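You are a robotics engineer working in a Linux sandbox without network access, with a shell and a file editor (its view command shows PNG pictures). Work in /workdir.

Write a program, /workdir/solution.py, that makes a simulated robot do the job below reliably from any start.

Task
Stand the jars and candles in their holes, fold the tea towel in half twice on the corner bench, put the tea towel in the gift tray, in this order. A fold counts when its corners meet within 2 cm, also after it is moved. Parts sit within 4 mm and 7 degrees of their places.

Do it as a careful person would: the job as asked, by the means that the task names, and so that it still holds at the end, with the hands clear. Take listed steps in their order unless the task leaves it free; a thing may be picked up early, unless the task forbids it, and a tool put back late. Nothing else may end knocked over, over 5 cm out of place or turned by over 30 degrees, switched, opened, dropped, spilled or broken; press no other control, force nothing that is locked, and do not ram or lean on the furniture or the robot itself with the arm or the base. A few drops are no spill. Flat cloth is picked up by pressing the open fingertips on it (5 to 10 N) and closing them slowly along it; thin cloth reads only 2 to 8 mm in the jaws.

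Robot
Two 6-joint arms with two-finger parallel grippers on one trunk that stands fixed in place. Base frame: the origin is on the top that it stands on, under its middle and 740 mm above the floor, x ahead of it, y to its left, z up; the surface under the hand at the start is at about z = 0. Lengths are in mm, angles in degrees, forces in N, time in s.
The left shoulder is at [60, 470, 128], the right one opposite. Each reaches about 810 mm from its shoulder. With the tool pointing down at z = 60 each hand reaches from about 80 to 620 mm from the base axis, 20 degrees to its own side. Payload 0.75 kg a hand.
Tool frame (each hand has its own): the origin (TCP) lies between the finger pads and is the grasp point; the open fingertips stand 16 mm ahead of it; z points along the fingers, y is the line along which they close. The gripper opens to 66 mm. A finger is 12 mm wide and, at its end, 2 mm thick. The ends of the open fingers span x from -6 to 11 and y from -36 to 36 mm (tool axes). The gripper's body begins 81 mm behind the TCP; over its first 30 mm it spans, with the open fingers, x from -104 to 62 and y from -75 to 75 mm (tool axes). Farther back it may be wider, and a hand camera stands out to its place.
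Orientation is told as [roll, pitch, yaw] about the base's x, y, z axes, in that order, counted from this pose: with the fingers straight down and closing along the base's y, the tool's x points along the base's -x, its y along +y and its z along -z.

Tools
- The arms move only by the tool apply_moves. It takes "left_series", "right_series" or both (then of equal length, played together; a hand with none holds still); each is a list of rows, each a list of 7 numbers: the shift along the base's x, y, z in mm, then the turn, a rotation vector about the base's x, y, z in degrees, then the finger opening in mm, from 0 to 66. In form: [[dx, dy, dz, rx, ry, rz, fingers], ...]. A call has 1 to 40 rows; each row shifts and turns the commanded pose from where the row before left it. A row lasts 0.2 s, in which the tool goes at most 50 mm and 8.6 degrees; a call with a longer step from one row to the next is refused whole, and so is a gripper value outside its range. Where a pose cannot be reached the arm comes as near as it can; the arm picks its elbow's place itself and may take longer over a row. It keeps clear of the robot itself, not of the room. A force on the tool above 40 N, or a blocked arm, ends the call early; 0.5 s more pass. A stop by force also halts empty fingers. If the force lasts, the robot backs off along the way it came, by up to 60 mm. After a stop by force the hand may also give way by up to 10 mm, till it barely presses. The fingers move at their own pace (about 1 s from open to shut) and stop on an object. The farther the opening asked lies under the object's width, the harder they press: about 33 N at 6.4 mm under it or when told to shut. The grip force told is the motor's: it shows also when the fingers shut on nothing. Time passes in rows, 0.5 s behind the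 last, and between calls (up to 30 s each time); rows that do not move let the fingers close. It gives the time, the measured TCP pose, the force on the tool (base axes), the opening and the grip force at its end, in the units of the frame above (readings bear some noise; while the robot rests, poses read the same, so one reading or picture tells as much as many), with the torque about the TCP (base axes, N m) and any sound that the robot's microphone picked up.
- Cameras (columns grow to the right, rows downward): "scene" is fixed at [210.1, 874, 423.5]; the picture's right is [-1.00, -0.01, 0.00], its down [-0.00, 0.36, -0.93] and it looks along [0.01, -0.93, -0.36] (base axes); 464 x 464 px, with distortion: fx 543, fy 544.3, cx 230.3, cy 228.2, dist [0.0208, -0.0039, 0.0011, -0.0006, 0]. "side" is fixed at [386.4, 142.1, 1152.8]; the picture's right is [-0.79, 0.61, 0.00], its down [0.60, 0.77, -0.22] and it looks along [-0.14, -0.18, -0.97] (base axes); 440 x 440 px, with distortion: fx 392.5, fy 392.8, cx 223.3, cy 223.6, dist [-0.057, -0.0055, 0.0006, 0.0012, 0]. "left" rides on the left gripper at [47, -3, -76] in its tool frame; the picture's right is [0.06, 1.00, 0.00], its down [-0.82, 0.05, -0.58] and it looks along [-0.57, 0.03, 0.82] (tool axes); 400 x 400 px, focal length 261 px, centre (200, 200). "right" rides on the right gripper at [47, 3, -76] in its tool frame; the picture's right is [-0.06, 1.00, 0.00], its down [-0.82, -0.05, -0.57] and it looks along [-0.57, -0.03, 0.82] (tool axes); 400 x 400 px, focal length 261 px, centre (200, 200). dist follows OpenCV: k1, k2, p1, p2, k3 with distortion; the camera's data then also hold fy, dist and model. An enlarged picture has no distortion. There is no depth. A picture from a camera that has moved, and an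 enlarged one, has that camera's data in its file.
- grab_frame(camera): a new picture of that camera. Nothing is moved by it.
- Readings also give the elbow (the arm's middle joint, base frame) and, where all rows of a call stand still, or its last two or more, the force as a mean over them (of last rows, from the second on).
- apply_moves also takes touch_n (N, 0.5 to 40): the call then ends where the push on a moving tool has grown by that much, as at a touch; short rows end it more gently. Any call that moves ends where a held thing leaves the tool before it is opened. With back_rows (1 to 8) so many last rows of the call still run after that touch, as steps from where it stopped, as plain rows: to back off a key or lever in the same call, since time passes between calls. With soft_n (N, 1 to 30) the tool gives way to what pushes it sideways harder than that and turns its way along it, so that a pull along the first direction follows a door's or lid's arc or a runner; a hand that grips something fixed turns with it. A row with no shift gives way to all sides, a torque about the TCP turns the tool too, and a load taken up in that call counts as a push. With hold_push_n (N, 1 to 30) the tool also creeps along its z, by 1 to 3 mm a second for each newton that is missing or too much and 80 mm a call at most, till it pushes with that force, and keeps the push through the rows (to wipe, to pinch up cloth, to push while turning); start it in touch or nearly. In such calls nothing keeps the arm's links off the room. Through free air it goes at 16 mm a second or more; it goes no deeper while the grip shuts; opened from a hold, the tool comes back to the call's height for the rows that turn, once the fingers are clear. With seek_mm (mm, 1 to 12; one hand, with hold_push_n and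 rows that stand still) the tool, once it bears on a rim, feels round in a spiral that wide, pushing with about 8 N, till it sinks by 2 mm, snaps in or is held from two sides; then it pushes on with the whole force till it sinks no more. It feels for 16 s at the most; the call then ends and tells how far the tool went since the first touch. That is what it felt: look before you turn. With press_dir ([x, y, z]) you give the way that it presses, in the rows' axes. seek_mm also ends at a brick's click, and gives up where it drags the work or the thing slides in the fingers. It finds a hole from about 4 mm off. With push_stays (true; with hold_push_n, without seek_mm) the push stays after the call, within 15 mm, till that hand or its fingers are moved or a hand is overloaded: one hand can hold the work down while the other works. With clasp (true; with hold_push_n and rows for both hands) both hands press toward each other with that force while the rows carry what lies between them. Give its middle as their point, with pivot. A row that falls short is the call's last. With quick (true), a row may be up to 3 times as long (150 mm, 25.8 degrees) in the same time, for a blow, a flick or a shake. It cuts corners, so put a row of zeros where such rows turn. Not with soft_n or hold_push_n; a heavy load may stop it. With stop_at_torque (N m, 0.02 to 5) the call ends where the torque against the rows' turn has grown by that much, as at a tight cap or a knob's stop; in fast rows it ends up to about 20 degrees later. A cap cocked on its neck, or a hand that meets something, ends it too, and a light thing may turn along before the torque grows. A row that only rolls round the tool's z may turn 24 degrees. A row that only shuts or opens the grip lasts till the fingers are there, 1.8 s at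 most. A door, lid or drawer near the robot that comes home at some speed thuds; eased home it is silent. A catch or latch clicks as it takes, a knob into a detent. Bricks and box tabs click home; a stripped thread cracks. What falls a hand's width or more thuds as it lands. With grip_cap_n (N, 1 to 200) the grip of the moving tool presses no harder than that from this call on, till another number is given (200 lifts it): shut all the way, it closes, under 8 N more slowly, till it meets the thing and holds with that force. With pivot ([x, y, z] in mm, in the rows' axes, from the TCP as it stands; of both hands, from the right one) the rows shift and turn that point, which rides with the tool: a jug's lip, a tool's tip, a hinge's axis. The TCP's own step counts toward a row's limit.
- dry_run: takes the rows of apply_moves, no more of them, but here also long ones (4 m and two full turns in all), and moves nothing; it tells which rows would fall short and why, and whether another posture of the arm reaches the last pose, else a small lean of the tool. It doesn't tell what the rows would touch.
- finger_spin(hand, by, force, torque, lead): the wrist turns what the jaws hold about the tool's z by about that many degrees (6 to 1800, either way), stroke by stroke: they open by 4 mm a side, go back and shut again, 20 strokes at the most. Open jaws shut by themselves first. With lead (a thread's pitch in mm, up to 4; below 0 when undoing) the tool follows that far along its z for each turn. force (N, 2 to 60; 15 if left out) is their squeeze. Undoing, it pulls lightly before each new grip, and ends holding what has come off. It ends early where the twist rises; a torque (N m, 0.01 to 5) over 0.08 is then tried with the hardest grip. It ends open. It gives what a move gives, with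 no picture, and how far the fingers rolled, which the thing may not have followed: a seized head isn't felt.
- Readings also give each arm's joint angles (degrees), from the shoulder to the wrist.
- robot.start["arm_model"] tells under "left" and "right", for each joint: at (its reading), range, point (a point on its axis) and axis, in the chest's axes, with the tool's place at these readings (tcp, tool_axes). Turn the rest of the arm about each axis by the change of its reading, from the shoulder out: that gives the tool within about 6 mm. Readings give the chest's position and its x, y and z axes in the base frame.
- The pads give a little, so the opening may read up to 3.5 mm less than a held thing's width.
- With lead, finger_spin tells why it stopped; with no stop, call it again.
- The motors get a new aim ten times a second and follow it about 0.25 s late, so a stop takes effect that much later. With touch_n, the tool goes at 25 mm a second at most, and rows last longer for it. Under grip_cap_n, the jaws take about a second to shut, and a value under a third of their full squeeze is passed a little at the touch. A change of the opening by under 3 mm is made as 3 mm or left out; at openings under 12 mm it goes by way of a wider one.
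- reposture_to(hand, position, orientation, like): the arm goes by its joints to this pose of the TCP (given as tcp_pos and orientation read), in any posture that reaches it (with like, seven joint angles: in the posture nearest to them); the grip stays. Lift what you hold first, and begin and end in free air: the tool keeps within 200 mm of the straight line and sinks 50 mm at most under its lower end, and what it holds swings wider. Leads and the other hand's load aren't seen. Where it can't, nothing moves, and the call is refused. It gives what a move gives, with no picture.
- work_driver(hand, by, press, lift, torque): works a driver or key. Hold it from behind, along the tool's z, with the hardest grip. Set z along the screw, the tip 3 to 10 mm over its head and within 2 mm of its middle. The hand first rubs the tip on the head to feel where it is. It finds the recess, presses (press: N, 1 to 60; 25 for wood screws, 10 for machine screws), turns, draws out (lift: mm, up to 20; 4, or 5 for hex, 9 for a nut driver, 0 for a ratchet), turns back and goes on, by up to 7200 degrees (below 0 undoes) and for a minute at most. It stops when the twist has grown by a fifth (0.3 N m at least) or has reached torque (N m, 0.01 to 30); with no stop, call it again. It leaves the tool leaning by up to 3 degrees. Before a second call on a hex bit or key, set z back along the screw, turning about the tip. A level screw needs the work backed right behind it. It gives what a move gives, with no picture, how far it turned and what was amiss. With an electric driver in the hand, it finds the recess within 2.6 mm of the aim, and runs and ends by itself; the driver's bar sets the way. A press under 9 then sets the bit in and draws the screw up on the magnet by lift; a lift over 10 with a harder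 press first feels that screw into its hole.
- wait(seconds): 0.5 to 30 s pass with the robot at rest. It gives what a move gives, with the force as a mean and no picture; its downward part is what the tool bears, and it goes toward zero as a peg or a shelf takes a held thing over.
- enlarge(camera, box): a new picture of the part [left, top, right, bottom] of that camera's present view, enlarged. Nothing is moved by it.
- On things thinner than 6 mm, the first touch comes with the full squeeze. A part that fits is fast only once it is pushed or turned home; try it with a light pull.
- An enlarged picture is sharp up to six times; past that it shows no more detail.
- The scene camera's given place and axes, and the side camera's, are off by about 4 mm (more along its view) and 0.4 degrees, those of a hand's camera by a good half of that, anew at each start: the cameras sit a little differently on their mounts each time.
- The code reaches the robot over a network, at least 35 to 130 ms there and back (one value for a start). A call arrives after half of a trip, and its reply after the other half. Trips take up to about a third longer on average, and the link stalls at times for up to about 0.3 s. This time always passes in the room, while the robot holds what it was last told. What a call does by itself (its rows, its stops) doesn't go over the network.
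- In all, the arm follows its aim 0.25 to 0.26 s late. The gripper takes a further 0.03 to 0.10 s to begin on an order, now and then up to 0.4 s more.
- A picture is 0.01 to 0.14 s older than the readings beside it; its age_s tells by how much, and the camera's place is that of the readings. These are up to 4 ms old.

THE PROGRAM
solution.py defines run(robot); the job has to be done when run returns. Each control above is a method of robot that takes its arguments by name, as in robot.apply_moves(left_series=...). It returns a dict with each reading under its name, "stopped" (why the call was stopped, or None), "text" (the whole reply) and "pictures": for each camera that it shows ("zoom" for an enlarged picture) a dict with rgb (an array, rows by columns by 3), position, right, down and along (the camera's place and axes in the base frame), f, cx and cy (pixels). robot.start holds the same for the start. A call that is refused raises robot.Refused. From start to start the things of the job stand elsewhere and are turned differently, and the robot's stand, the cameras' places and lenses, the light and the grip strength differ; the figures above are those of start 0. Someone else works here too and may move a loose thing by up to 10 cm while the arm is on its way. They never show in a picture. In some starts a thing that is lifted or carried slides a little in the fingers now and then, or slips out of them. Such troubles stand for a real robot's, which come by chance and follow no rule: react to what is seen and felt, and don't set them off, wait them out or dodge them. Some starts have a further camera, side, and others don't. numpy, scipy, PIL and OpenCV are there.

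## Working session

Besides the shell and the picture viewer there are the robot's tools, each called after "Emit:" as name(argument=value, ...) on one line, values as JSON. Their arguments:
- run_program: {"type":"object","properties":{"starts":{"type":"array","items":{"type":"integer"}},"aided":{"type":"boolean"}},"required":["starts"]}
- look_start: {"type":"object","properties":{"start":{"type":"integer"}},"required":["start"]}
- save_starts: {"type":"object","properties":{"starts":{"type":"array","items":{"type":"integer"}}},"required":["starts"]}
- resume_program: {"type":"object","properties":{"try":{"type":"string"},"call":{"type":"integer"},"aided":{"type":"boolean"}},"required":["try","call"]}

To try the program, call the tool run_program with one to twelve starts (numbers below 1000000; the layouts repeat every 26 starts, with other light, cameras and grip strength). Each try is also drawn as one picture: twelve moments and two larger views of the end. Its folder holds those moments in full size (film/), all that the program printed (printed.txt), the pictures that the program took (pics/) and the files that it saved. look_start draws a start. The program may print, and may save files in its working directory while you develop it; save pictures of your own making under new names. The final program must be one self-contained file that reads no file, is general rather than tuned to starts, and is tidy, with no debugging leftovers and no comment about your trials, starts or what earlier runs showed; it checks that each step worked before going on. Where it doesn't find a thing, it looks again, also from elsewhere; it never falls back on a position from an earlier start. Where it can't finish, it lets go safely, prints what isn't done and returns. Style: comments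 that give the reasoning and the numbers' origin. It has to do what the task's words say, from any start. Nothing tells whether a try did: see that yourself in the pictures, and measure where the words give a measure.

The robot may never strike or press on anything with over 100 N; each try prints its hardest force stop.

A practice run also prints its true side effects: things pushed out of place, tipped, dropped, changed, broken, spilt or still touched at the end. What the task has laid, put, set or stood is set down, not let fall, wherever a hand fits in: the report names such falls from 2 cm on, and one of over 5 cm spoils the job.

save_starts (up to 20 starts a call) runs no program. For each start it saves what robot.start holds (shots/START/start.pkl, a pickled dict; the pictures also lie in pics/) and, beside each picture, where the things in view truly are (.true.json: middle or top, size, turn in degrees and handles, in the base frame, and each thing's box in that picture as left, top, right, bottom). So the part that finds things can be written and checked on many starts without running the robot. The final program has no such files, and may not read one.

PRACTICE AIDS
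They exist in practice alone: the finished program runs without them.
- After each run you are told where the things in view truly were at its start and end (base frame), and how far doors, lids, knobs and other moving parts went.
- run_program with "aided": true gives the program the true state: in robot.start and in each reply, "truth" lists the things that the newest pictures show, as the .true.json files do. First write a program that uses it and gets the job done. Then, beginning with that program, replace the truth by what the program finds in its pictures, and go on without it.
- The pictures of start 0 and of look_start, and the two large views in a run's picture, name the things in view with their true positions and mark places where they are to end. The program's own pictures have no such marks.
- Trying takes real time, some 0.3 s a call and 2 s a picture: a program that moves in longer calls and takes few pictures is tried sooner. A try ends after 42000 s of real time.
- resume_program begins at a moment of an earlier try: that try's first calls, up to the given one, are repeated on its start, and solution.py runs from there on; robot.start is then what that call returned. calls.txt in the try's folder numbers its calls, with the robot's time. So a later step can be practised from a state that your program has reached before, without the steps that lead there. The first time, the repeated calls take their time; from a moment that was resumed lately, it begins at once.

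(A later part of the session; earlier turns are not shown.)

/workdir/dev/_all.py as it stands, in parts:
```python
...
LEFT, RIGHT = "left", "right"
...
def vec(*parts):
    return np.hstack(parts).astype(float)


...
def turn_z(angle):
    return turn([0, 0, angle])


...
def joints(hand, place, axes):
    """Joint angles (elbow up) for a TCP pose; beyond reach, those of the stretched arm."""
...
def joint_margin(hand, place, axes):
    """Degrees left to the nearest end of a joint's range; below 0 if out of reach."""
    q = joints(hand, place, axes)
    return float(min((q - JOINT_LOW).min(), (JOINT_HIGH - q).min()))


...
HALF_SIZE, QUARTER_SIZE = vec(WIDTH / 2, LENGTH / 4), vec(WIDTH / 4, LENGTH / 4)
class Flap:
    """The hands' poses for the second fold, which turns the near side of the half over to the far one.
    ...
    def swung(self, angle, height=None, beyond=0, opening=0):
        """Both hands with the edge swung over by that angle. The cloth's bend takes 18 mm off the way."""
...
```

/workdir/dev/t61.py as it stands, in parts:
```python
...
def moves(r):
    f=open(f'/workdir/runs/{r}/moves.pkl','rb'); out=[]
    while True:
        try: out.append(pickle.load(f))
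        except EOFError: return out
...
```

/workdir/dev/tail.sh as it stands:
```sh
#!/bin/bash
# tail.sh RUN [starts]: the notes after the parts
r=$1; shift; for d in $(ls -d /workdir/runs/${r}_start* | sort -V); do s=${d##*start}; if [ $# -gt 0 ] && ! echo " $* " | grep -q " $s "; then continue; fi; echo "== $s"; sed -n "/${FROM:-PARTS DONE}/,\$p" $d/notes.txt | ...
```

```bash
cd /workdir/dev && cat > t70.py <<'EOF'
from t65 import *
def load(r):
    out=[]; f=open(f'/workdir/runs/{r}/moves.pkl','rb')
    while True:
        try: out.append(pickle.load(f))
        except EOFError: return out
if __name__=='__main__':
  for name,kw,r in load('093_start15'):
    if 651<r['clock']<666: print(r['clock'],r['left_joint angles'],r['left_tcp_pos'])
  st=pickle.load(open('/workdir/shots/0/start.pkl','rb')); print([j['range'] for j in st['arm_model']['left']['joints']] if 'joints' in st['arm_model']['left'] else st['arm_model']['left'])
  for mid,ang in (((351,32,0),-12),((351,32,0),0),((351,32,0),10),((330,100,0),0),((300,100,0),0)):
    place=lambda along,across: vec(mid)+turn_z(ang)@vec(vec(across,along)-HALF_SIZE,0)
    f=Flap(place,ang); print(mid,ang)
    for a in (0,15,30,45,60,90,120,150,180):
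        s=f.swung(a); print('  ',a,joints(LEFT,*s[LEFT]).round(),round(joint_margin(LEFT,*s[LEFT])),joints(RIGHT,*s[RIGHT]).round(),round(joint_margin(RIGHT,*s[RIGHT])))
EOF
python3 t70.py
```

```text
651.8 [70.6, 10.4, 0.0, 141.6, -132.4, 26.0, 85.2] [250.6, 123.4, 16.8]
652.8 [70.6, 10.4, 0.0, 141.6, -132.4, 26.0, 85.2] [250.5, 123.7, 16.5]
654.1 [60.3, 2.1, 0.0, 138.2, -157.0, 4.3, 105.2] [263.3, 125.6, 50.1]
655.1 [59.1, 2.1, 0.0, 136.6, -164.7, 1.8, 112.3] [269.2, 123.3, 53.8]
656.5 [58.9, 2.2, 0.0, 135.7, -166.5, 0.2, 114.4] [270.4, 122.1, 55.5]
663.6 [26.2, 60.9, 0.0, 31.1, -126.5, -96.4, 119.5] [495.8, 77.4, 94.7]
665.8 [30.3, 46.2, 0.0, 33.6, -132.9, -94.5, 174.2] [471.4, 60.4, 209.5]
{'at': [53.06, 22.52, 0.0, 61.1, -0.06, 97.17, 52.98], 'range': [[-175.0, 175.0], [-104.0, 70.0], [0.0, 0.0], [2.0, 178.0], [-175.0, 175.0], [-105.0, 126.0], [-175.0, 175.0]], 'point': [[60.0, 470.0, -48.0], [60.0, 470.0, 0.0], [60.0, 470.0, 0.0], [162.1, 334.2, 254.3], [281.6, 175.3, 276.6], [341.3, 95.9, 287.7], [340.5, 97.1, 182.9]], 'axis': [[0.0, 0.0, -1.0], [0.7993, 0.601, 0.0], [0.0, 0.0, 0.0], [0.7993, 0.601, 0.0], [-0.5973, 0.7943, -0.1111], [0.7992, 0.6011, 0.0011], [0.0074, -0.0117, 0.9999]], 'slides': [False, False, False, False, False, False, False], 'tcp': [339.9, 98.2, 87.9], 'tool_axes': [[-1.0, 0.0004, 0.0066], [0.0005, 0.9999, 0.0117], [-0.0066, 0.0117, -0.9999]]}
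(351, 32, 0) -12
   0 [  71.    9.  143. -134.   27.   87.] 11 [ 73.  17. 113. -17.  25.   7.] 13
   15 [  66.    3.  139. -114.   12.   65.] 0 [ 72.  14. 112. -10.  28.   0.] 16
   30 [  53.    0.  139.  111.   12. -166.] 0 [ 70.  12. 111.  -4.  30.  -7.] 18
   45 [ 55.   0. 126.  14.  21. -64.] 9 [ 66.  10. 109.   2.  33. -15.] 21
   60 [ 50.   3. 117.  22.  34. -72.] 22 [ 62.  10. 107.   8.  36. -22.] 24
   90 [ 41.  16.  96.  29.  58. -74.] 44 [ 52.  12. 101.  19.  41. -37.] 29
   120 [ 36.  31.  75.  31.  74. -72.] 36 [ 42.  21.  92.  34.  51. -51.] 39
   150 [ 33.  48.  52.  35.  89. -67.] 19 [ 34.  32.  83.  44.  60. -58.] 35
   180 [ 31.  64.  33.  41.  99. -61.] 3 [ 31.  42.  78.  52.  66. -62.] 25
(351, 32, 0) 0
   0 [  81.   14.  135. -101.   35.   71.] 23 [ 66.  14. 118.   4.  21. -29.] 9
   15 [ 77.   7. 133. -84.  26.  53.] 14 [ 65.  11. 116.   9.  26. -34.] 14
   30 [ 71.   3. 130. -55.  20.  22.] 8 [ 63.  10. 114.  13.  31. -39.] 19
   45 [ 64.   1. 125. -18.  22. -17.] 10 [ 59.   9. 110.  17.  36. -44.] 24
   60 [ 57.   2. 118.   6.  29. -41.] 17 [ 55.  10. 106.  21.  40. -48.] 28
   90 [ 44.  12. 102.  26.  49. -60.] 37 [ 48.  16.  96.  27.  49. -57.] 37
   120 [ 36.  24.  87.  32.  64. -64.] 43 [ 39.  28.  80.  35.  63. -61.] 39
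   150 [ 32.  38.  72.  37.  75. -64.] 29 [ 34.  42.  64.  41.  74. -61.] 25
   180 [ 29.  50.  61.  42.  84. -62.] 17 [ 31.  54.  53.  46.  82. -59.] 13
(351, 32, 0) 10
   0 [ 86.  19. 126. -82.  44.  64.] 29 [ 60.  13. 119.  22.  24. -61.] 12
   15 [ 82.  12. 125. -72.  37.  52.] 25 [ 59.  11. 117.  23.  29. -61.] 17
   30 [ 77.   7. 124. -56.  31.  34.] 19 [ 56.  10. 113.  24.  35. -62.] 23
   45 [ 70.   4. 121. -34.  28.  11.] 16 [ 54.  10. 109.  25.  41. -64.] 29
   60 [ 63.   3. 117. -10.  30. -14.] 18 [ 51.  12. 103.  27.  47. -66.] 35
   90 [ 48.   9. 106.  21.  43. -45.] 31 [ 44.  20.  89.  30.  57. -69.] 45
   120 [ 38.  18.  95.  32.  55. -56.] 43 [ 38.  35.  67.  34.  73. -68.] 32
   150 [ 31.  30.  85.  39.  65. -60.] 37 [ 35.  54.  41.  39.  88. -62.] 13
   180 [ 28.  41.  78.  45.  72. -62.] 26 [ 30.  64.  38.  53.  89. -63.] 3
(330, 100, 0) 0
   0 [  84.    5.  149. -106.   38.   81.] 14 [ 73.  22. 104.  -3.  27. -17.] 15
   15 [ 78.  -3. 148. -92.  27.  62.] 15 [ 72.  20. 103.   1.  30. -21.] 18
   30 [ 70.  -9. 144. -60.  19.  27.] 7 [ 70.  18. 101.   6.  34. -26.] 22
   45 [ 61. -11. 139. -16.  19. -21.] 7 [ 67.  18.  98.  11.  38. -32.] 26
   60 [ 53.  -9. 132.  11.  28. -49.] 16 [ 63.  18.  94.  15.  42. -37.] 30
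   90 [ 38.   1. 116.  29.  49. -68.] 29 [ 55.  23.  85.  22.  49. -46.] 37
   120 [ 30.  14. 102.  34.  62. -73.] 42 [ 47.  34.  69.  32.  63. -52.] 33
   150 [ 26.  28.  88.  37.  73. -73.] 39 [ 41.  48.  53.  40.  74. -52.] 19
   180 [ 23.  40.  80.  41.  80. -72.] 27 [ 38.  61.  40.  47.  82. -50.] 6
(300, 100, 0) 0
   0 [ 92.   5. 150. -98.  41.  80.] 13 [ 77.  21. 106.  -8.  26.  -9.] 14
   15 [ 86.  -4. 148. -86.  31.  63.] 15 [ 76.  19. 105.  -2.  30. -14.] 18
   30 [ 78. -11. 145. -62.  23.  34.] 11 [ 74.  17. 103.   3.  33. -20.] 21
   45 [ 68. -13. 141. -25.  21.  -7.] 9 [ 70.  16. 100.   8.  36. -26.] 24
   60 [ 58. -13. 135.   5.  27. -39.] 15 [ 67.  16.  97.  13.  40. -32.] 28
   90 [ 42.  -3. 121.  28.  46. -65.] 25 [ 58.  20.  89.  21.  47. -43.] 35
   120 [ 33.  10. 108.  35.  59. -72.] 38 [ 49.  30.  76.  33.  59. -51.] 37
   150 [ 27.  24.  96.  38.  69. -74.] 43 [ 43.  43.  63.  41.  69. -54.] 24
   180 [ 25.  36.  88.  42.  76. -74.] 31 [ 40.  54.  54.  48.  75. -54.] 13
```

```bash
cd /workdir && FROM=GAP W=170 dev/tail.sh 093 10 16 19 24 | grep -v "force on the tool changed"
```

```text
== 10
#31 t57 GAP -15.005498767547351
#38 t77 push_aside right (357,-175,6) 12 -> None  open 66.1 0.0
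#45 t86 LOOK [18, 19, 20, 21] (440,201,1) (372,74,3) (413,-23,1) (511,130,22) gaps [144, 182, 102, 105, 225, 151]
#45 t86 HANDOVER [170.  40.   0.]
#325 t470 LOOK [93, 94, 95, 96] (440,201,1) (372,74,3) (413,-23,1) (511,130,22) gaps [144, 182, 102, 105, 225, 151]
#325 t470 PARTS DONE; GAP -14.461538461538453
#332 t491 push_aside left (384,351,6) 4 -> None  open 0.0 65.9
#337 t497 LOOK [97, 98, 99, 100] (440,201,1) (372,74,3) (413,-23,1) (511,130,22) gaps [144, 182, 102, 105, 225, 151]
#348 t524 LOOK [101, 102, 103, 104] (485,276,2) (326,161,1) (129,79,1) (455,57,1) gaps [196, 326, 221, 213, 406, 165]
#370 t578 LOOK [105, 106, 107, 108] (489,291,1) (192,263,4) (202,-7,1) (461,37,1) gaps [298, 262, 255, 270, 413, 351]
#385 t615 LOOK [109, 110, 111, 112] (229,296,3) (453,272,5) (450,4,3) (220,28,4) gaps [225, 231, 268, 268, 366, 337]
#400 t654 LOOK [113, 114, 115, 116] (453,276,4) (225,276,2) (222,3,2) (445,36,4) gaps [228, 225, 240, 273, 357, 325]
#415 t692 LOOK [117, 118, 119, 120] (224,295,1) (450,275,3) (453,7,4) (216,23,2) gaps [226, 237, 272, 268, 367, 343]
#430 t730 LOOK [121, 122, 123, 124] (451,279,4) (218,279,1) (215,10,3) (450,29,3) gaps [233, 235, 250, 269, 357, 341]
#430 t730 FLAT Layer(218,147,0)a-1.9n10 [320. 152.   0.] -2.0 -1.419538761880915
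#442 t769 HALF [125] Half(365,163,0)a-178 e2/12 s32/0 c195/179 (456,295,12) (468,255,1) (457,-3,1) (462,30,2) gaps [43, 33, 265, 258, 298, 225]
#447 t777 LOOK [126, 127, 128, 129] (456,295,12) (468,255,1) (457,-3,1) (462,30,2) gaps [43, 33, 265, 258, 298, 225]
#452 t791 STOP row 8 (left hand): the held thing left the tool; the commanded pose is now the 
#463 t817 LOOK [130, 131, 132, 133] (466,295,15) (420,285,13) (281,104,9) (413,36,1) gaps [47, 148, 264, 228, 265, 249]
#481 t858 LOOK [134, 135, 136, 137, 138, 139] (407,250,6) (377,224,14) (452,-27,7) (274,202,5) gaps [40, 290, 141, 262, 280, 105]
#492 t884 LOOK [140, 141, 142, 143] (478,241,4) (323,226,17) (164,68,6) (343,290,5) gaps [156, 285, 143, 224, 358, 68]
#503 t906 LOOK [144, 145, 146, 147] (456,220,7) (307,223,14) (132,70,5) (340,291,6) gaps [149, 303, 136, 232, 357, 76]
#518 t946 LOOK [148, 149, 150, 151] (471,228,1) (194,86,1) (317,231,1) (528,244,1) gaps [311, 211, 59, 190, 154, 369]
#525 t970 STOP row 10 (right hand): the held thing left the tool; the commanded pose is now th
#533 t985 LOOK [152, 153, 154, 155] (293,260,9) (388,157,1) (498,278,33) (363,301,10) gaps [140, 138, 81, 166, 207, 146]
#533 t985 SHORT ['left', 'right'] 10 [(40, 11), (-7, 45)]
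#545 t1014 LOOK [156, 157, 158, 159] (296,261,9) (375,137,1) (499,242,36) (368,286,7) gaps [147, 141, 76, 166, 205, 149]
#556 t1039 LOOK [160, 161, 162, 163] (259,297,6) (130,115,1) (347,177,14) (422,299,7) gaps [223, 143, 163, 226, 149, 345]
#562 t1056 TROUBLE the tea towel cannot be spread out
== 16
#34 t59 GAP -9.010053070732766
#41 t80 push_aside right (316,-162,6) 12 -> None  open 66.1 0.0
#57 t96 LOOK [20, 21, 22, 23, 24, 25, 26, 27, 28, 29] (411,95,1) (327,-15,1) (383,-144,25) (457,54,1) gaps [138, 212, 61, 142, 241, 147]
#72 t131 LOOK [30, 31, 32, 33, 34, 35] (491,181,2) (328,-9,1) (355,-109,25) (522,61,1) gaps [250, 239, 123, 106, 321, 206]
#84 t159 LOOK [36, 37, 38, 39] (528,179,2) (329,104,1) (285,12,1) (530,57,1) gaps [212, 249, 122, 101, 294, 206]
#84 t159 HANDOVER [170.  40.   0.]
#242 t384 STOP row 5 (right hand): the held thing left the tool; the commanded pose is now the
#375 t570 TROUBLE no further jar or candle is to be seen
#380 t576 LOOK [120, 121, 122, 123] (528,179,2) (329,104,1) (285,12,1) (530,57,1) gaps [212, 249, 122, 101, 294, 206]
#380 t576 PARTS DONE; GAP -2.971893144773105
#387 t596 push_aside left (334,327,6) 4 -> None  open 0.0 66.1
#392 t602 LOOK [124, 125, 126, 127] (528,179,2) (329,104,1) (285,12,1) (530,57,1) gaps [212, 249, 122, 101, 294, 206]
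#403 t624 LOOK [128, 129, 130, 131] (508,194,2) (292,112,1) (134,7,1) (510,-8,1) gaps [231, 376, 202, 189, 418, 248]
#403 t624 SHORT ['left', 'right'] 27 [(37, 5), (3, 9)]
#417 t663 STOP row 4 (left hand): the held thing left the tool; the commanded pose is now the 
#425 t680 LOOK [132, 133, 134, 135] (513,205,6) (298,119,1) (141,15,1) (519,5,1) gaps [231, 378, 200, 188, 417, 248]
#425 t680 SHORT ['left', 'right'] 7 [(29, 9), (15, 0)]
#440 t721 LOOK [136, 137, 138, 139] (495,266,1) (227,197,6) (305,-19,1) (382,47,1) gaps [276, 101, 246, 229, 342, 215]
#440 t721 SHORT ['left', 'right'] 6 [(26, 2), (30, 2)]
#440 t721 SHORT ['left', 'right'] 4 [(28, 3), (12, 3)]
#458 t762 LOOK [140, 141, 142, 143, 144, 145] (459,262,31) (281,170,6) (408,-31,1) (372,121,1) gaps [201, 156, 168, 237, 298, 103]
#458 t762 SHORT ['left', 'right'] 8 [(41, 16), (9, 6)]
#458 t762 SHORT ['left', 'right'] 5 [(26, 1), (7, 3)]
#458 t762 SHORT ['left', 'right'] 9 [(28, -3), (12, 8)]
#458 t762 SHORT ['left'] 9 [(28, -3)]
#470 t793 LOOK [146, 147, 148, 149] (482,212,1) (187,201,6) (156,-3,7) (258,126,1) gaps [295, 164, 239, 206, 390, 103]
#470 t793 SHORT ['left', 'right'] 1 [(21, 6), (25, 4)]
#494 t839 LOOK [150, 151, 152, 153, 154, 155, 156, 157, 158, 159] (232,216,1) (469,243,4) (425,-21,3) (252,-43,8) gaps [238, 174, 259, 267, 305, 359]
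#494 t839 SHORT ['left', 'right'] 22 [(33, -17), (7, 6)]
#509 t878 LOOK [160, 161, 162, 163] (355,224,1) (499,236,8) (457,-32,6) (185,111,12) gaps [144, 307, 204, 271, 275, 337]
#509 t878 SHORT ['left', 'right'] 28 [(42, -22), (18, 68)]
#509 t878 SHORT ['left', 'right'] 20 [(41, -14), (18, 68)]
#509 t878 SHORT ['left', 'right'] 7 [(18, -2), (3, 31)]
#509 t878 SHORT ['left'] 7 [(18, -2)]
#521 t905 LOOK [164, 165, 166, 167] (268,204,1) (397,220,4) (423,-46,2) (120,19,17) gaps [130, 310, 237, 267, 294, 342]
#526 t919 STOP row 8 (left hand): the held thing left the tool; the commanded pose is now the 
#532 t935 TROUBLE the tea towel cannot be spread out
== 19
#31 t56 GAP -20.293065036020934
#38 t76 push_aside right (348,-229,6) 12 -> None  open 66.0 0.0
#45 t85 LOOK [18, 19, 20, 21] (448,119,1) (377,-6,1) (416,-124,11) (485,68,2) gaps [143, 204, 63, 124, 245, 130]
#45 t85 HANDOVER [170.  40.   0.]
#288 t411 LOOK [83, 84, 85, 86] (448,119,1) (377,-6,1) (416,-125,14) (485,68,2) gaps [143, 205, 63, 125, 246, 130]
#288 t411 PARTS DONE; GAP -4.6092093846758075
#295 t431 push_aside left (384,269,6) 4 -> None  open 0.0 66.0
#300 t437 LOOK [87, 88, 89, 90] (448,119,1) (377,-6,1) (416,-125,14) (485,68,2) gaps [143, 205, 63, 125, 246, 130]
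#312 t465 LOOK [91, 92, 93, 94] (495,185,2) (377,19,1) (388,-87,1) (526,78,2) gaps [203, 215, 111, 106, 292, 160]
#327 t503 LOOK [95, 96, 97, 98] (526,213,1) (294,-19,2) (479,-73,18) (341,131,3) gaps [328, 246, 202, 193, 290, 157]
#338 t528 LOOK [99, 100, 101, 102] (511,219,1) (193,39,2) (414,-82,10) (341,129,4) gaps [365, 223, 192, 252, 316, 173]
#345 t550 STOP row 8 (right hand): the held thing left the tool; the commanded pose is now the
#353 t566 LOOK [103, 104, 105, 106] (183,243,13) (404,196,7) (237,163,14) (206,99,1) gaps [226, 72, 146, 170, 96, 220]
#364 t588 LOOK [107, 108, 109, 110] (122,211,1) (406,144,3) (216,54,3) (185,-10,1) gaps [291, 71, 229, 210, 183, 269]
#389 t641 LOOK [111, 112, 113, 114, 115, 116] (434,196,1) (216,84,3) (315,-130,7) (515,-45,5) gaps [245, 217, 254, 235, 347, 325]
#389 t641 SHORT ['left', 'right'] 15 [(30, 68), (33, -10)]
#411 t697 LOOK [117, 118, 119, 120] (489,213,1) (161,188,3) (180,-58,34) (437,-39,8) gaps [328, 259, 257, 248, 412, 357]
#426 t736 LOOK [121, 122, 123, 124] (420,213,6) (242,177,3) (273,-65,37) (378,-52,1) gaps [181, 111, 268, 246, 315, 266]
#436 t768 TROUBLE the tea towel cannot be spread out
== 24
#31 t57 GAP -12.18334621487297
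#38 t78 push_aside right (323,-205,6) 12 -> None  open 66.1 0.0
#45 t86 LOOK [18, 19, 20, 21] (370,144,2) (300,11,1) (355,-52,1) (417,96,1) gaps [150, 160, 67, 83, 196, 144]
#45 t86 HANDOVER [170.  40.   0.]
#99 t169 STOP row 8 (left hand): the held thing left the tool; the commanded pose is now the 
#281 t450 TROUBLE not all jars and candles stand in their holes
#286 t456 LOOK [106, 107, 108, 109] (370,144,2) (300,11,1) (355,-52,1) (417,96,1) gaps [150, 160, 67, 83, 196, 144]
#286 t456 PARTS DONE; GAP -7.406958174478035
#293 t477 push_aside left (328,313,6) 4 -> None  open 0.0 65.5
#298 t483 LOOK [110, 111, 112, 113] (370,144,2) (300,11,1) (355,-52,1) (417,96,1) gaps [150, 160, 67, 83, 196, 144]
#310 t514 LOOK [114, 115, 116, 117] (508,184,5) (279,118,2) (127,28,7) (452,23,1) gaps [238, 325, 170, 176, 411, 197]
#325 t556 LOOK [118, 119, 120, 121] (551,252,8) (200,237,4) (185,-32,7) (462,52,1) gaps [351, 289, 219, 269, 463, 320]
#340 t597 LOOK [122, 123, 124, 125] (234,251,1) (440,242,7) (453,-16,11) (226,-2,15) gaps [206, 227, 253, 258, 345, 324]
#340 t597 SHORT ['left', 'right'] 4 [(44, 3), (32, 3)]
#355 t638 LOOK [126, 127, 128, 129] (459,263,1) (226,243,1) (199,-20,7) (449,0,14) gaps [233, 250, 263, 264, 384, 330]
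#370 t677 LOOK [130, 131, 132, 133] (393,252,1) (461,255,3) (468,-12,9) (227,69,14) gaps [68, 254, 247, 267, 274, 299]
#370 t677 SHORT ['left', 'right'] 7 [(39, -1), (26, 37)]
#370 t677 SHORT ['left', 'right'] 2 [(28, 3), (7, 53)]
#385 t718 LOOK [134, 135, 136, 137] (153,71,1) (490,260,1) (600,26,4) (319,-41,13) gaps [386, 289, 200, 258, 449, 346]
#400 t758 LOOK [138, 139, 140, 141] (460,241,1) (229,192,3) (263,-74,20) (410,-16,17) gaps [236, 158, 262, 268, 372, 276]
#415 t797 LOOK [142, 143, 144, 145] (237,236,35) (455,213,7) (437,-39,6) (223,-17,13) gaps [220, 215, 254, 252, 341, 326]
#415 t797 SHORT ['left', 'right'] 2 [(34, 3), (16, 56)]
#425 t835 TROUBLE the tea towel cannot be spread out
```

```bash
cd /workdir; python3 - <<'EOF'
import json,glob
for s in range(26):
    T={}
    for f in glob.glob(f'/workdir/shots/{s}/pics/*.true.json'):
        d=json.load(open(f)); d=d['things'] if isinstance(d,dict) and 'things' in d else d
        for t in d: T.setdefault(t['name'],t)
    if s==0: print(T.keys()); print(T['corner bench'],T['gift tray'])
    print(s,[(k,v.get('top',v.get('middle',v.get('centre'))),v.get('turn')) for k,v in T.items() if k not in('jam jar','beeswax candle','tea towel','green t-shirt')])
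EOF
```

```text
dict_keys(['gift tray', 'jam jar', 'beeswax candle', 'tea towel', 'corner bench', 'plywood goods board', 'green t-shirt'])
{'name': 'corner bench', 'top': [300.0, -22.0, 0.0], 'size': [1295.0, 786.0], 'yaw': -90.0} {'name': 'gift tray', 'centre': [329.0, -428.0, 12.0], 'size': [256.0, 310.0, 24.0], 'yaw': -6.0, 'tilt': 0, 'foot_top_z': [0.0, 24.0], 'box': [67, 94, 188, 217]}
0 [('gift tray', [329.0, -428.0, 12.0], None), ('corner bench', [300.0, -22.0, 0.0], None), ('plywood goods board', [330.0, 312.0, 5.0], None)]
1 [('gift tray', [327.0, -310.0, 12.0], None), ('corner bench', [350.0, -72.0, 0.0], None), ('plywood goods board', [393.0, 242.0, 5.0], None)]
2 [('gift tray', [317.0, -305.0, 12.0], None), ('corner bench', [300.0, 28.0, 0.0], None), ('plywood goods board', [330.0, 362.0, 5.0], None)]
3 [('gift tray', [389.0, -252.0, 12.0], None), ('corner bench', [300.0, -22.0, 0.0], None), ('plywood goods board', [318.0, 325.0, 5.0], None)]
4 [('gift tray', [346.0, -276.0, 12.0], None), ('corner bench', [350.0, -72.0, 0.0], None), ('plywood goods board', [381.0, 285.0, 5.0], None)]
5 [('gift tray', [332.0, -246.0, 12.0], None), ('corner bench', [300.0, -22.0, 0.0], None), ('plywood goods board', [330.0, 312.0, 5.0], None)]
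6 [('gift tray', [379.0, -396.0, 12.0], None), ('corner bench', [350.0, -72.0, 0.0], None), ('plywood goods board', [380.0, 262.0, 5.0], None)]
7 [('gift tray', [410.0, -368.0, 12.0], None), ('corner bench', [350.0, 28.0, 0.0], None), ('plywood goods board', [397.0, 361.0, 5.0], None)]
8 [('gift tray', [347.0, -313.0, 12.0], None), ('corner bench', [350.0, -72.0, 0.0], None), ('plywood goods board', [378.0, 259.0, 5.0], None)]
9 [('gift tray', [327.0, -303.0, 12.0], None), ('corner bench', [350.0, -72.0, 0.0], None), ('plywood goods board', [383.0, 257.0, 5.0], None)]
10 [('gift tray', [358.0, -174.0, 12.0], None), ('corner bench', [350.0, 28.0, 0.0], None), ('plywood goods board', [388.0, 344.0, 5.0], None)]
11 [('gift tray', [280.0, -196.0, 12.0], None), ('corner bench', [350.0, 28.0, 0.0], None), ('plywood goods board', [386.0, 333.0, 5.0], None)]
12 [('gift tray', [368.0, -220.0, 12.0], None), ('corner bench', [250.0, 28.0, 0.0], None), ('plywood goods board', [294.0, 360.0, 5.0], None)]
13 [('gift tray', [319.0, -244.0, 12.0], None), ('corner bench', [300.0, -22.0, 0.0], None), ('plywood goods board', [321.0, 328.0, 5.0], None)]
14 [('gift tray', [398.0, -185.0, 12.0], None), ('corner bench', [300.0, 28.0, 0.0], None), ('plywood goods board', [330.0, 362.0, 5.0], None)]
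15 [('gift tray', [385.0, -463.0, 12.0], None), ('corner bench', [350.0, -72.0, 0.0], None), ('plywood goods board', [380.0, 262.0, 5.0], None)]
16 [('gift tray', [321.0, -162.0, 12.0], None), ('corner bench', [300.0, -22.0, 0.0], None), ('plywood goods board', [330.0, 312.0, 5.0], None)]
17 [('gift tray', [362.0, -348.0, 12.0], None), ('corner bench', [350.0, -72.0, 0.0], None), ('plywood goods board', [381.0, 267.0, 5.0], None)]
18 [('gift tray', [330.0, -461.0, 12.0], None), ('corner bench', [350.0, -72.0, 0.0], None), ('plywood goods board', [382.0, 218.0, 5.0], None)]
19 [('gift tray', [347.0, -229.0, 12.0], None), ('corner bench', [350.0, -72.0, 0.0], None), ('plywood goods board', [380.0, 262.0, 5.0], None)]
20 [('gift tray', [388.0, -351.0, 12.0], None), ('corner bench', [350.0, -72.0, 0.0], None), ('plywood goods board', [372.0, 247.0, 5.0], None)]
21 [('gift tray', [326.0, -363.0, 12.0], None), ('corner bench', [350.0, -72.0, 0.0], None), ('plywood goods board', [383.0, 277.0, 5.0], None)]
22 [('gift tray', [336.0, -287.0, 12.0], None), ('corner bench', [300.0, -22.0, 0.0], None), ('plywood goods board', [340.0, 267.0, 5.0], None)]
23 [('gift tray', [331.0, -347.0, 12.0], None), ('corner bench', [350.0, -72.0, 0.0], None), ('plywood goods board', [380.0, 273.0, 5.0], None)]
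24 [('gift tray', [325.0, -204.0, 12.0], None), ('corner bench', [300.0, -22.0, 0.0], None), ('plywood goods board', [330.0, 312.0, 5.0], None)]
25 [('gift tray', [347.0, -204.0, 12.0], None), ('corner bench', [350.0, 28.0, 0.0], None), ('plywood goods board', [394.0, 341.0, 5.0], None)]
```

View /workdir/runs/093_start10/film.png

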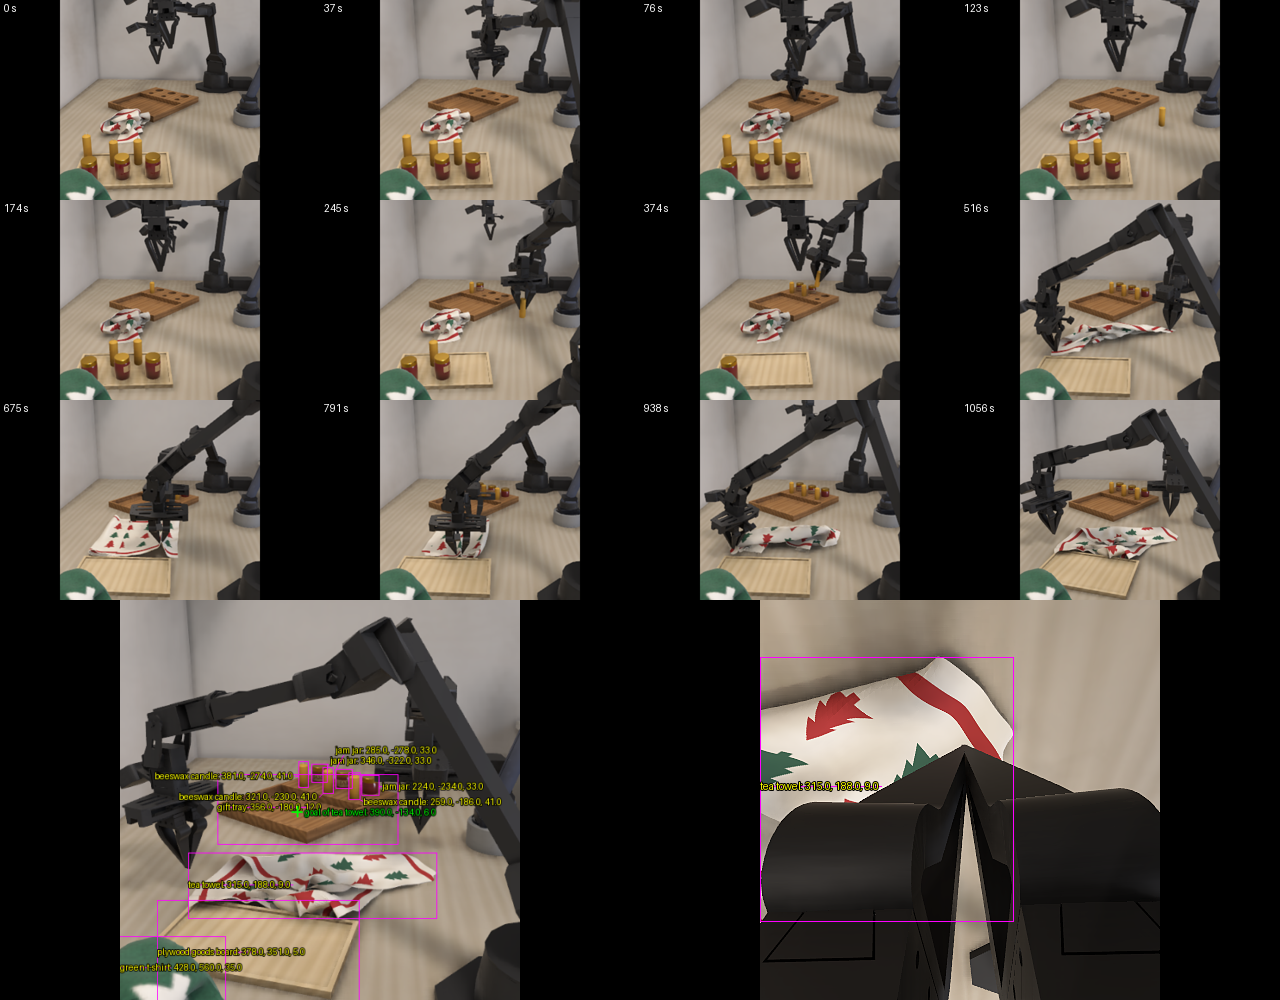

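```bash
cd /workdir && for s in 10 16 19 24; do n=$(grep -m1 "push_aside right" runs/093_start$s/notes.txt | cut -d' ' -f1 | tr -d '#'); for k in 3 2 1 0; do grep "^#$((n-k)) " runs/093_start$s/log.txt | cut -c1-150; done; done; cat src/40_tray.py | head -60; cat src/50_survey.py; sed -n 60,129p src/45_eyes.py
```

```text
#35 t=72.7 apply right_=4 r [361.6, -172.8, 21.6] [-0.5, 0.3, 44.1] F[1.1, -0.3, 9.5] o0.0 g24.9
#36 t=73.9 apply right_=3 hold_p=12 r [361.7, -172.7, 21.5] [-0.5, 0.3, 44.1] F[-1.6, -1.8, 17.8] o0.0 g24.2
#37 t=75.9 apply right_=7 hold_p=12 r [360.5, -198.2, 21.9] [0.2, -0.6, 43.9] F[2.9, 8.3, 13.0] o0.0 g24.0
#38 t=77.3 apply right_=4 r [358.0, -210.0, 110.9] [0.0, 2.8, 43.9] F[-0.2, 0.3, -3.6] o0.0 g24.2
#38 t=75.0 apply right_=4 r [320.8, -155.2, 22.9] [-0.2, -1.7, 50.3] F[-3.3, -0.5, 18.4] o0.0 g19.2
#39 t=76.2 apply right_=3 hold_p=12 r [320.8, -155.3, 22.9] [-0.2, -1.7, 50.3] F[-1.0, 1.8, 10.9] o0.0 g19.1
#40 t=78.2 apply right_=7 hold_p=12 r [322.0, -182.4, 23.1] [0.1, -3.0, 50.2] F[2.0, 10.6, 14.0] o0.0 g18.9
#41 t=79.7 apply right_=4 r [320.4, -192.9, 109.4] [0.0, 0.5, 50.2] F[0.0, -0.2, -3.1] o0.0 g18.9
#35 t=71.8 apply right_=4 r [351.2, -226.7, 22.4] [-1.1, -0.6, 36.6] F[0.2, 0.0, 9.2] o0.0 g18.0
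#36 t=72.9 apply right_=3 hold_p=12 r [351.2, -226.7, 22.4] [-1.1, -0.7, 36.5] F[-0.3, -0.2, 17.5] o0.0 g17.9
#37 t=74.9 apply right_=7 hold_p=12 r [350.8, -251.6, 22.3] [-0.6, -2.0, 36.9] F[1.0, 10.1, 14.7] o0.0 g18.1
#38 t=76.3 apply right_=4 r [348.5, -263.1, 112.8] [-1.2, 1.3, 36.7] F[0.1, 0.1, -3.8] o0.0 g18.2
#35 t=72.9 apply right_=4 r [328.4, -197.9, 22.4] [0.5, -1.2, 47.1] F[1.7, 1.2, 2.5] o0.0 g24.2
#36 t=74.1 apply right_=3 hold_p=12 r [328.4, -197.9, 22.1] [0.5, -1.3, 47.1] F[-0.5, -2.8, 19.7] o0.0 g24.7
#37 t=76.1 apply right_=7 hold_p=12 r [328.1, -222.6, 22.3] [1.0, -2.4, 47.3] F[3.2, 9.5, 15.3] o0.0 g24.3
#38 t=77.5 apply right_=4 r [324.6, -235.0, 110.8] [1.1, 1.2, 47.1] F[-0.8, 0.4, -3.2] o0.0 g24.8


# ---------------------------------------------------------------- the gift tray

# Measured in pictures, in the tray's own frame: x across it, y toward the holes.
TRAY_HALF, TRAY_TOP, TRAY_FLOOR = vec(128, 155), 24.0, 6.0
BAY_MIDDLE, BAY_HALF = vec(0, -57), vec(120, 90)
JAR, CANDLE = "jar", "candle"
HOLE_RADIUS = {JAR: 19.5, CANDLE: 11.5}
HOLES = [(kind, vec(x, y)) for kind, y in ((JAR, 122), (CANDLE, 62)) for x in (-75, 0, 75)]


def box_sides(middle, half, count):
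    """Points along a rectangle's sides and the outward normal at each."""
    points, normals = [], []
    for normal in ((1, 0), (0, 1), (-1, 0), (0, -1)):
        for share in np.linspace(-0.95, 0.95, count):
            points.append(middle + half * (vec(normal) + share * vec(normal[::-1])))
            normals.append(normal)
    return np.array(points), np.array(normals, float)


def circle(count):
    angles = np.linspace(0, 2 * np.pi, count, endpoint=False)
    return np.stack([np.cos(angles), np.sin(angles)], 1)


def raised(points, height):
    points = np.asarray(points, float)
    return np.concatenate([points[..., :2], np.broadcast_to(height, points.shape[:-1])[..., None]], -1)


class Tray:
    """The tray's pose on the bench: x, y and yaw."""

    def __init__(self, pose):
        self.pose = vec(pose)

    def to_base(self, points, height):
        return raised(points, height) @ turn_z(self.pose[2]).T + vec(self.pose[:2], 0)

    def to_own(self, points):
        return ((raised(points, 0) - vec(self.pose[:2], 0)) @ turn_z(self.pose[2]))[..., :2]

    def distance(self, points, middle=0.0, half=TRAY_HALF):
        """Level distance from the tray's outline, or from another box in it; below 0 inside."""
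        return box_distance(self.to_own(points) - middle, half)


def box_distance(points, half):
    beyond = abs(points) - half
    return np.linalg.norm(np.maximum(beyond, 0), axis=-1) + np.minimum(beyond.max(-1), 0)


def search_tray(picture):
    """Rough tray poses, best first: its outline must hold the wood, and its holes be dark."""
    plan = Plan((-80, -860), (800, 300), 4.0)
    wood = plan.draw(picture.lens, picture.wood, TRAY_TOP)
    bench = plan.draw(picture.lens, picture.bench, TRAY_TOP)
    if wood.sum() * plan.step ** 2 < 12000:


# ---------------------------------------------------------------- finding the tray and the arms' errors

# Places of the camera, and rolls of the wrist, from which each hand looks at the tray. They
# spread over the postures in which the hand will work.
SURVEY_VIEWS = {
    RIGHT: [((330, -330, 300), 80), ((250, -230, 260), 0), ((330, -200, 300), -80), ((240, -120, 300), -130)],
    LEFT: [((300, 180, 330), -100), ((380, 60, 300), -50), ((270, 30, 220), 0), ((380, 60, 300), 60),
           ((280, 160, 300), 110)]}
OVERVIEWS = [((270, -330, 380), 0), ((250, -200, 380), 0), ((270, -450, 380), 0), ((330, -300, 330), -40)]


def view_pose(hand, eye, target, roll):
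    """The reachable way of looking at `target` from near `eye` with the wrist nearest to `roll`."""
    for pull in (0, 0.15, 0.3, 0.5):
        nearer = eye + pull * vec((target - eye)[:2], 0)
        poses = [looking_at(hand, nearer, target, facing) for facing in range(0, 360, 10)]
        poses = [pose for pose in poses if joint_margin(hand, *pose) > 3]
        if poses:
            return min(poses, key=lambda pose: abs(joints(hand, *pose)[5] - roll))
    return None


def locate_tray(body, eyes):
    for place, yaw in OVERVIEWS:
        body.travel({RIGHT: (vec(place), tool_axes(yaw))}, opening=66)
        picture = eyes.look(RIGHT)
        if eyes.tint[RIGHT] is None:
            eyes.tint[RIGHT] = picture.tint
        if eyes.find_tray(picture):
            return
    raise Trouble("the gift tray is not to be seen")


def survey_arms(body, eyes):
    body.park([LEFT], opening=66)
    eyes.tint[LEFT] = eyes.look(LEFT).tint
    locate_tray(body, eyes)
    for hand in (RIGHT, LEFT):
        for eye, roll in SURVEY_VIEWS[hand]:
            pose = view_pose(hand, vec(eye), vec(eyes.tray.pose[:2], TRAY_TOP), roll)
            if pose is not None:
                body.travel({hand: pose})
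                eyes.track_tray(eyes.look_at_tray(hand))
        body.park([hand])
        if points is not None:
            shot = self.robot.start["pictures"][hand]
            size = shot["rgb"].shape[0]
            lens = self.lens(hand, self.body.arm[hand].pose, shot)
            around = np.reshape(points, (-1, 1, 3)) + margin * raised(circle(8), 0)
            pixels = np.clip(np.nan_to_num(lens.pixels(around.reshape(-1, 3))), 0, size)
            low, high = pixels.min(0), pixels.max(0)
            side = int(np.clip((high - low).max(), size / 5, size))
            left, top = np.clip((low + high - side) / 2, 0, size - side).astype(int).tolist()
            if side < 0.9 * size:
                reply = self.robot.enlarge(camera=hand, box=[left, top, left + side, top + side])
                return self.picture(hand, reply["pictures"]["zoom"])
        return self.picture(hand, self.robot.grab_frame(camera=hand)["pictures"][hand])

    def room_in_view(self, hand, pose, points):
        """How many pixels the worst of `points` would lie clear of the open fingers and the picture's rim."""
        lens = self.lens(hand, pose, self.robot.start["pictures"][hand])
        return sample(self.room[hand], lens.pixels(np.array(points)), -300.0).min()

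    def look_at_tray(self, hand):
        corners = TRAY_HALF * [[1, 1], [1, -1], [-1, -1], [-1, 1]]
        return self.look(hand, self.tray.to_base(corners, TRAY_TOP), 40)

    def track_tray(self, picture, least=60):
        """Learns from a picture that shows the tray where it is expected; says whether it did."""
        spread = np.sqrt(np.diag(self.survey.doubt(picture)))
        fit = lambda start: fit_tray(picture, self.tray, 3 * spread + [1, 1, 1, 5, 5, 5], (12, 9, 6, 4, 2.5), start)
        best = fit(np.zeros(6))
        if best[3] < 0.9:
            best = max(best, fit(self.aim_at_tray(picture, self.tray)), key=lambda result: result[2])
        change, information, count, share = best
        if count < least or share < 0.62 or self.survey.surprise(picture, change, information) > 40:
            return False
        self.survey.learn(picture, change, information)
        self.refresh(picture)
        return True

    @staticmethod
    def aim_at_tray(picture, tray):
        """The camera's turn that best lays the tray's outline over the wood in the picture."""
        own = Plan(-TRAY_HALF + 4, TRAY_HALF, 10.0).xy.reshape(-1, 2)
        points = tray.to_base(own, TRAY_TOP)
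        rim, outward = box_sides(0, TRAY_HALF, 20)
        around = tray.to_base(rim + 14 * outward, TRAY_TOP / 2)
        wood = blur(1.0 * picture.wood - picture.bench, 1.5)

        def score(turned):
            lens = picture.lens.moved(vec(picture.lens.axes @ turned, 0, 0, 0))
            return sample(wood, lens.pixels(points)).sum() - 2 * sample(wood, lens.pixels(around)).sum()

        best = np.zeros(3)
        for step, count in ((2.0, 4), (0.7, 2)):
            steps = step * np.arange(-count, count + 1)
            best = max((best + (a, b, c) for a in steps for b in steps for c in (-1.5 * step, 0, 1.5 * step)), key=score)
        return vec(picture.lens.axes @ best, 0, 0, 0)

    def find_tray(self, picture):
        """Looks for the tray anywhere in the picture; says whether it was found."""
        fits = []
        for pose in search_tray(picture):
            _, _, count, share = fit = fit_tray(picture, Tray(pose), [3, 3, 3, 25, 25, 12], (12, 9, 6, 4, 2.5))
            if count > 90 and share > 0.68:
                fits.append((count * share ** 2, pose, fit))
        if not fits:
            return False
        _, pose, (change, information, _, _) = max(fits, key=lambda entry: entry[0])
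        self.survey.restart_tray(pose)
        self.survey.learn(picture, change, information)
        self.refresh(picture)
        return True
```

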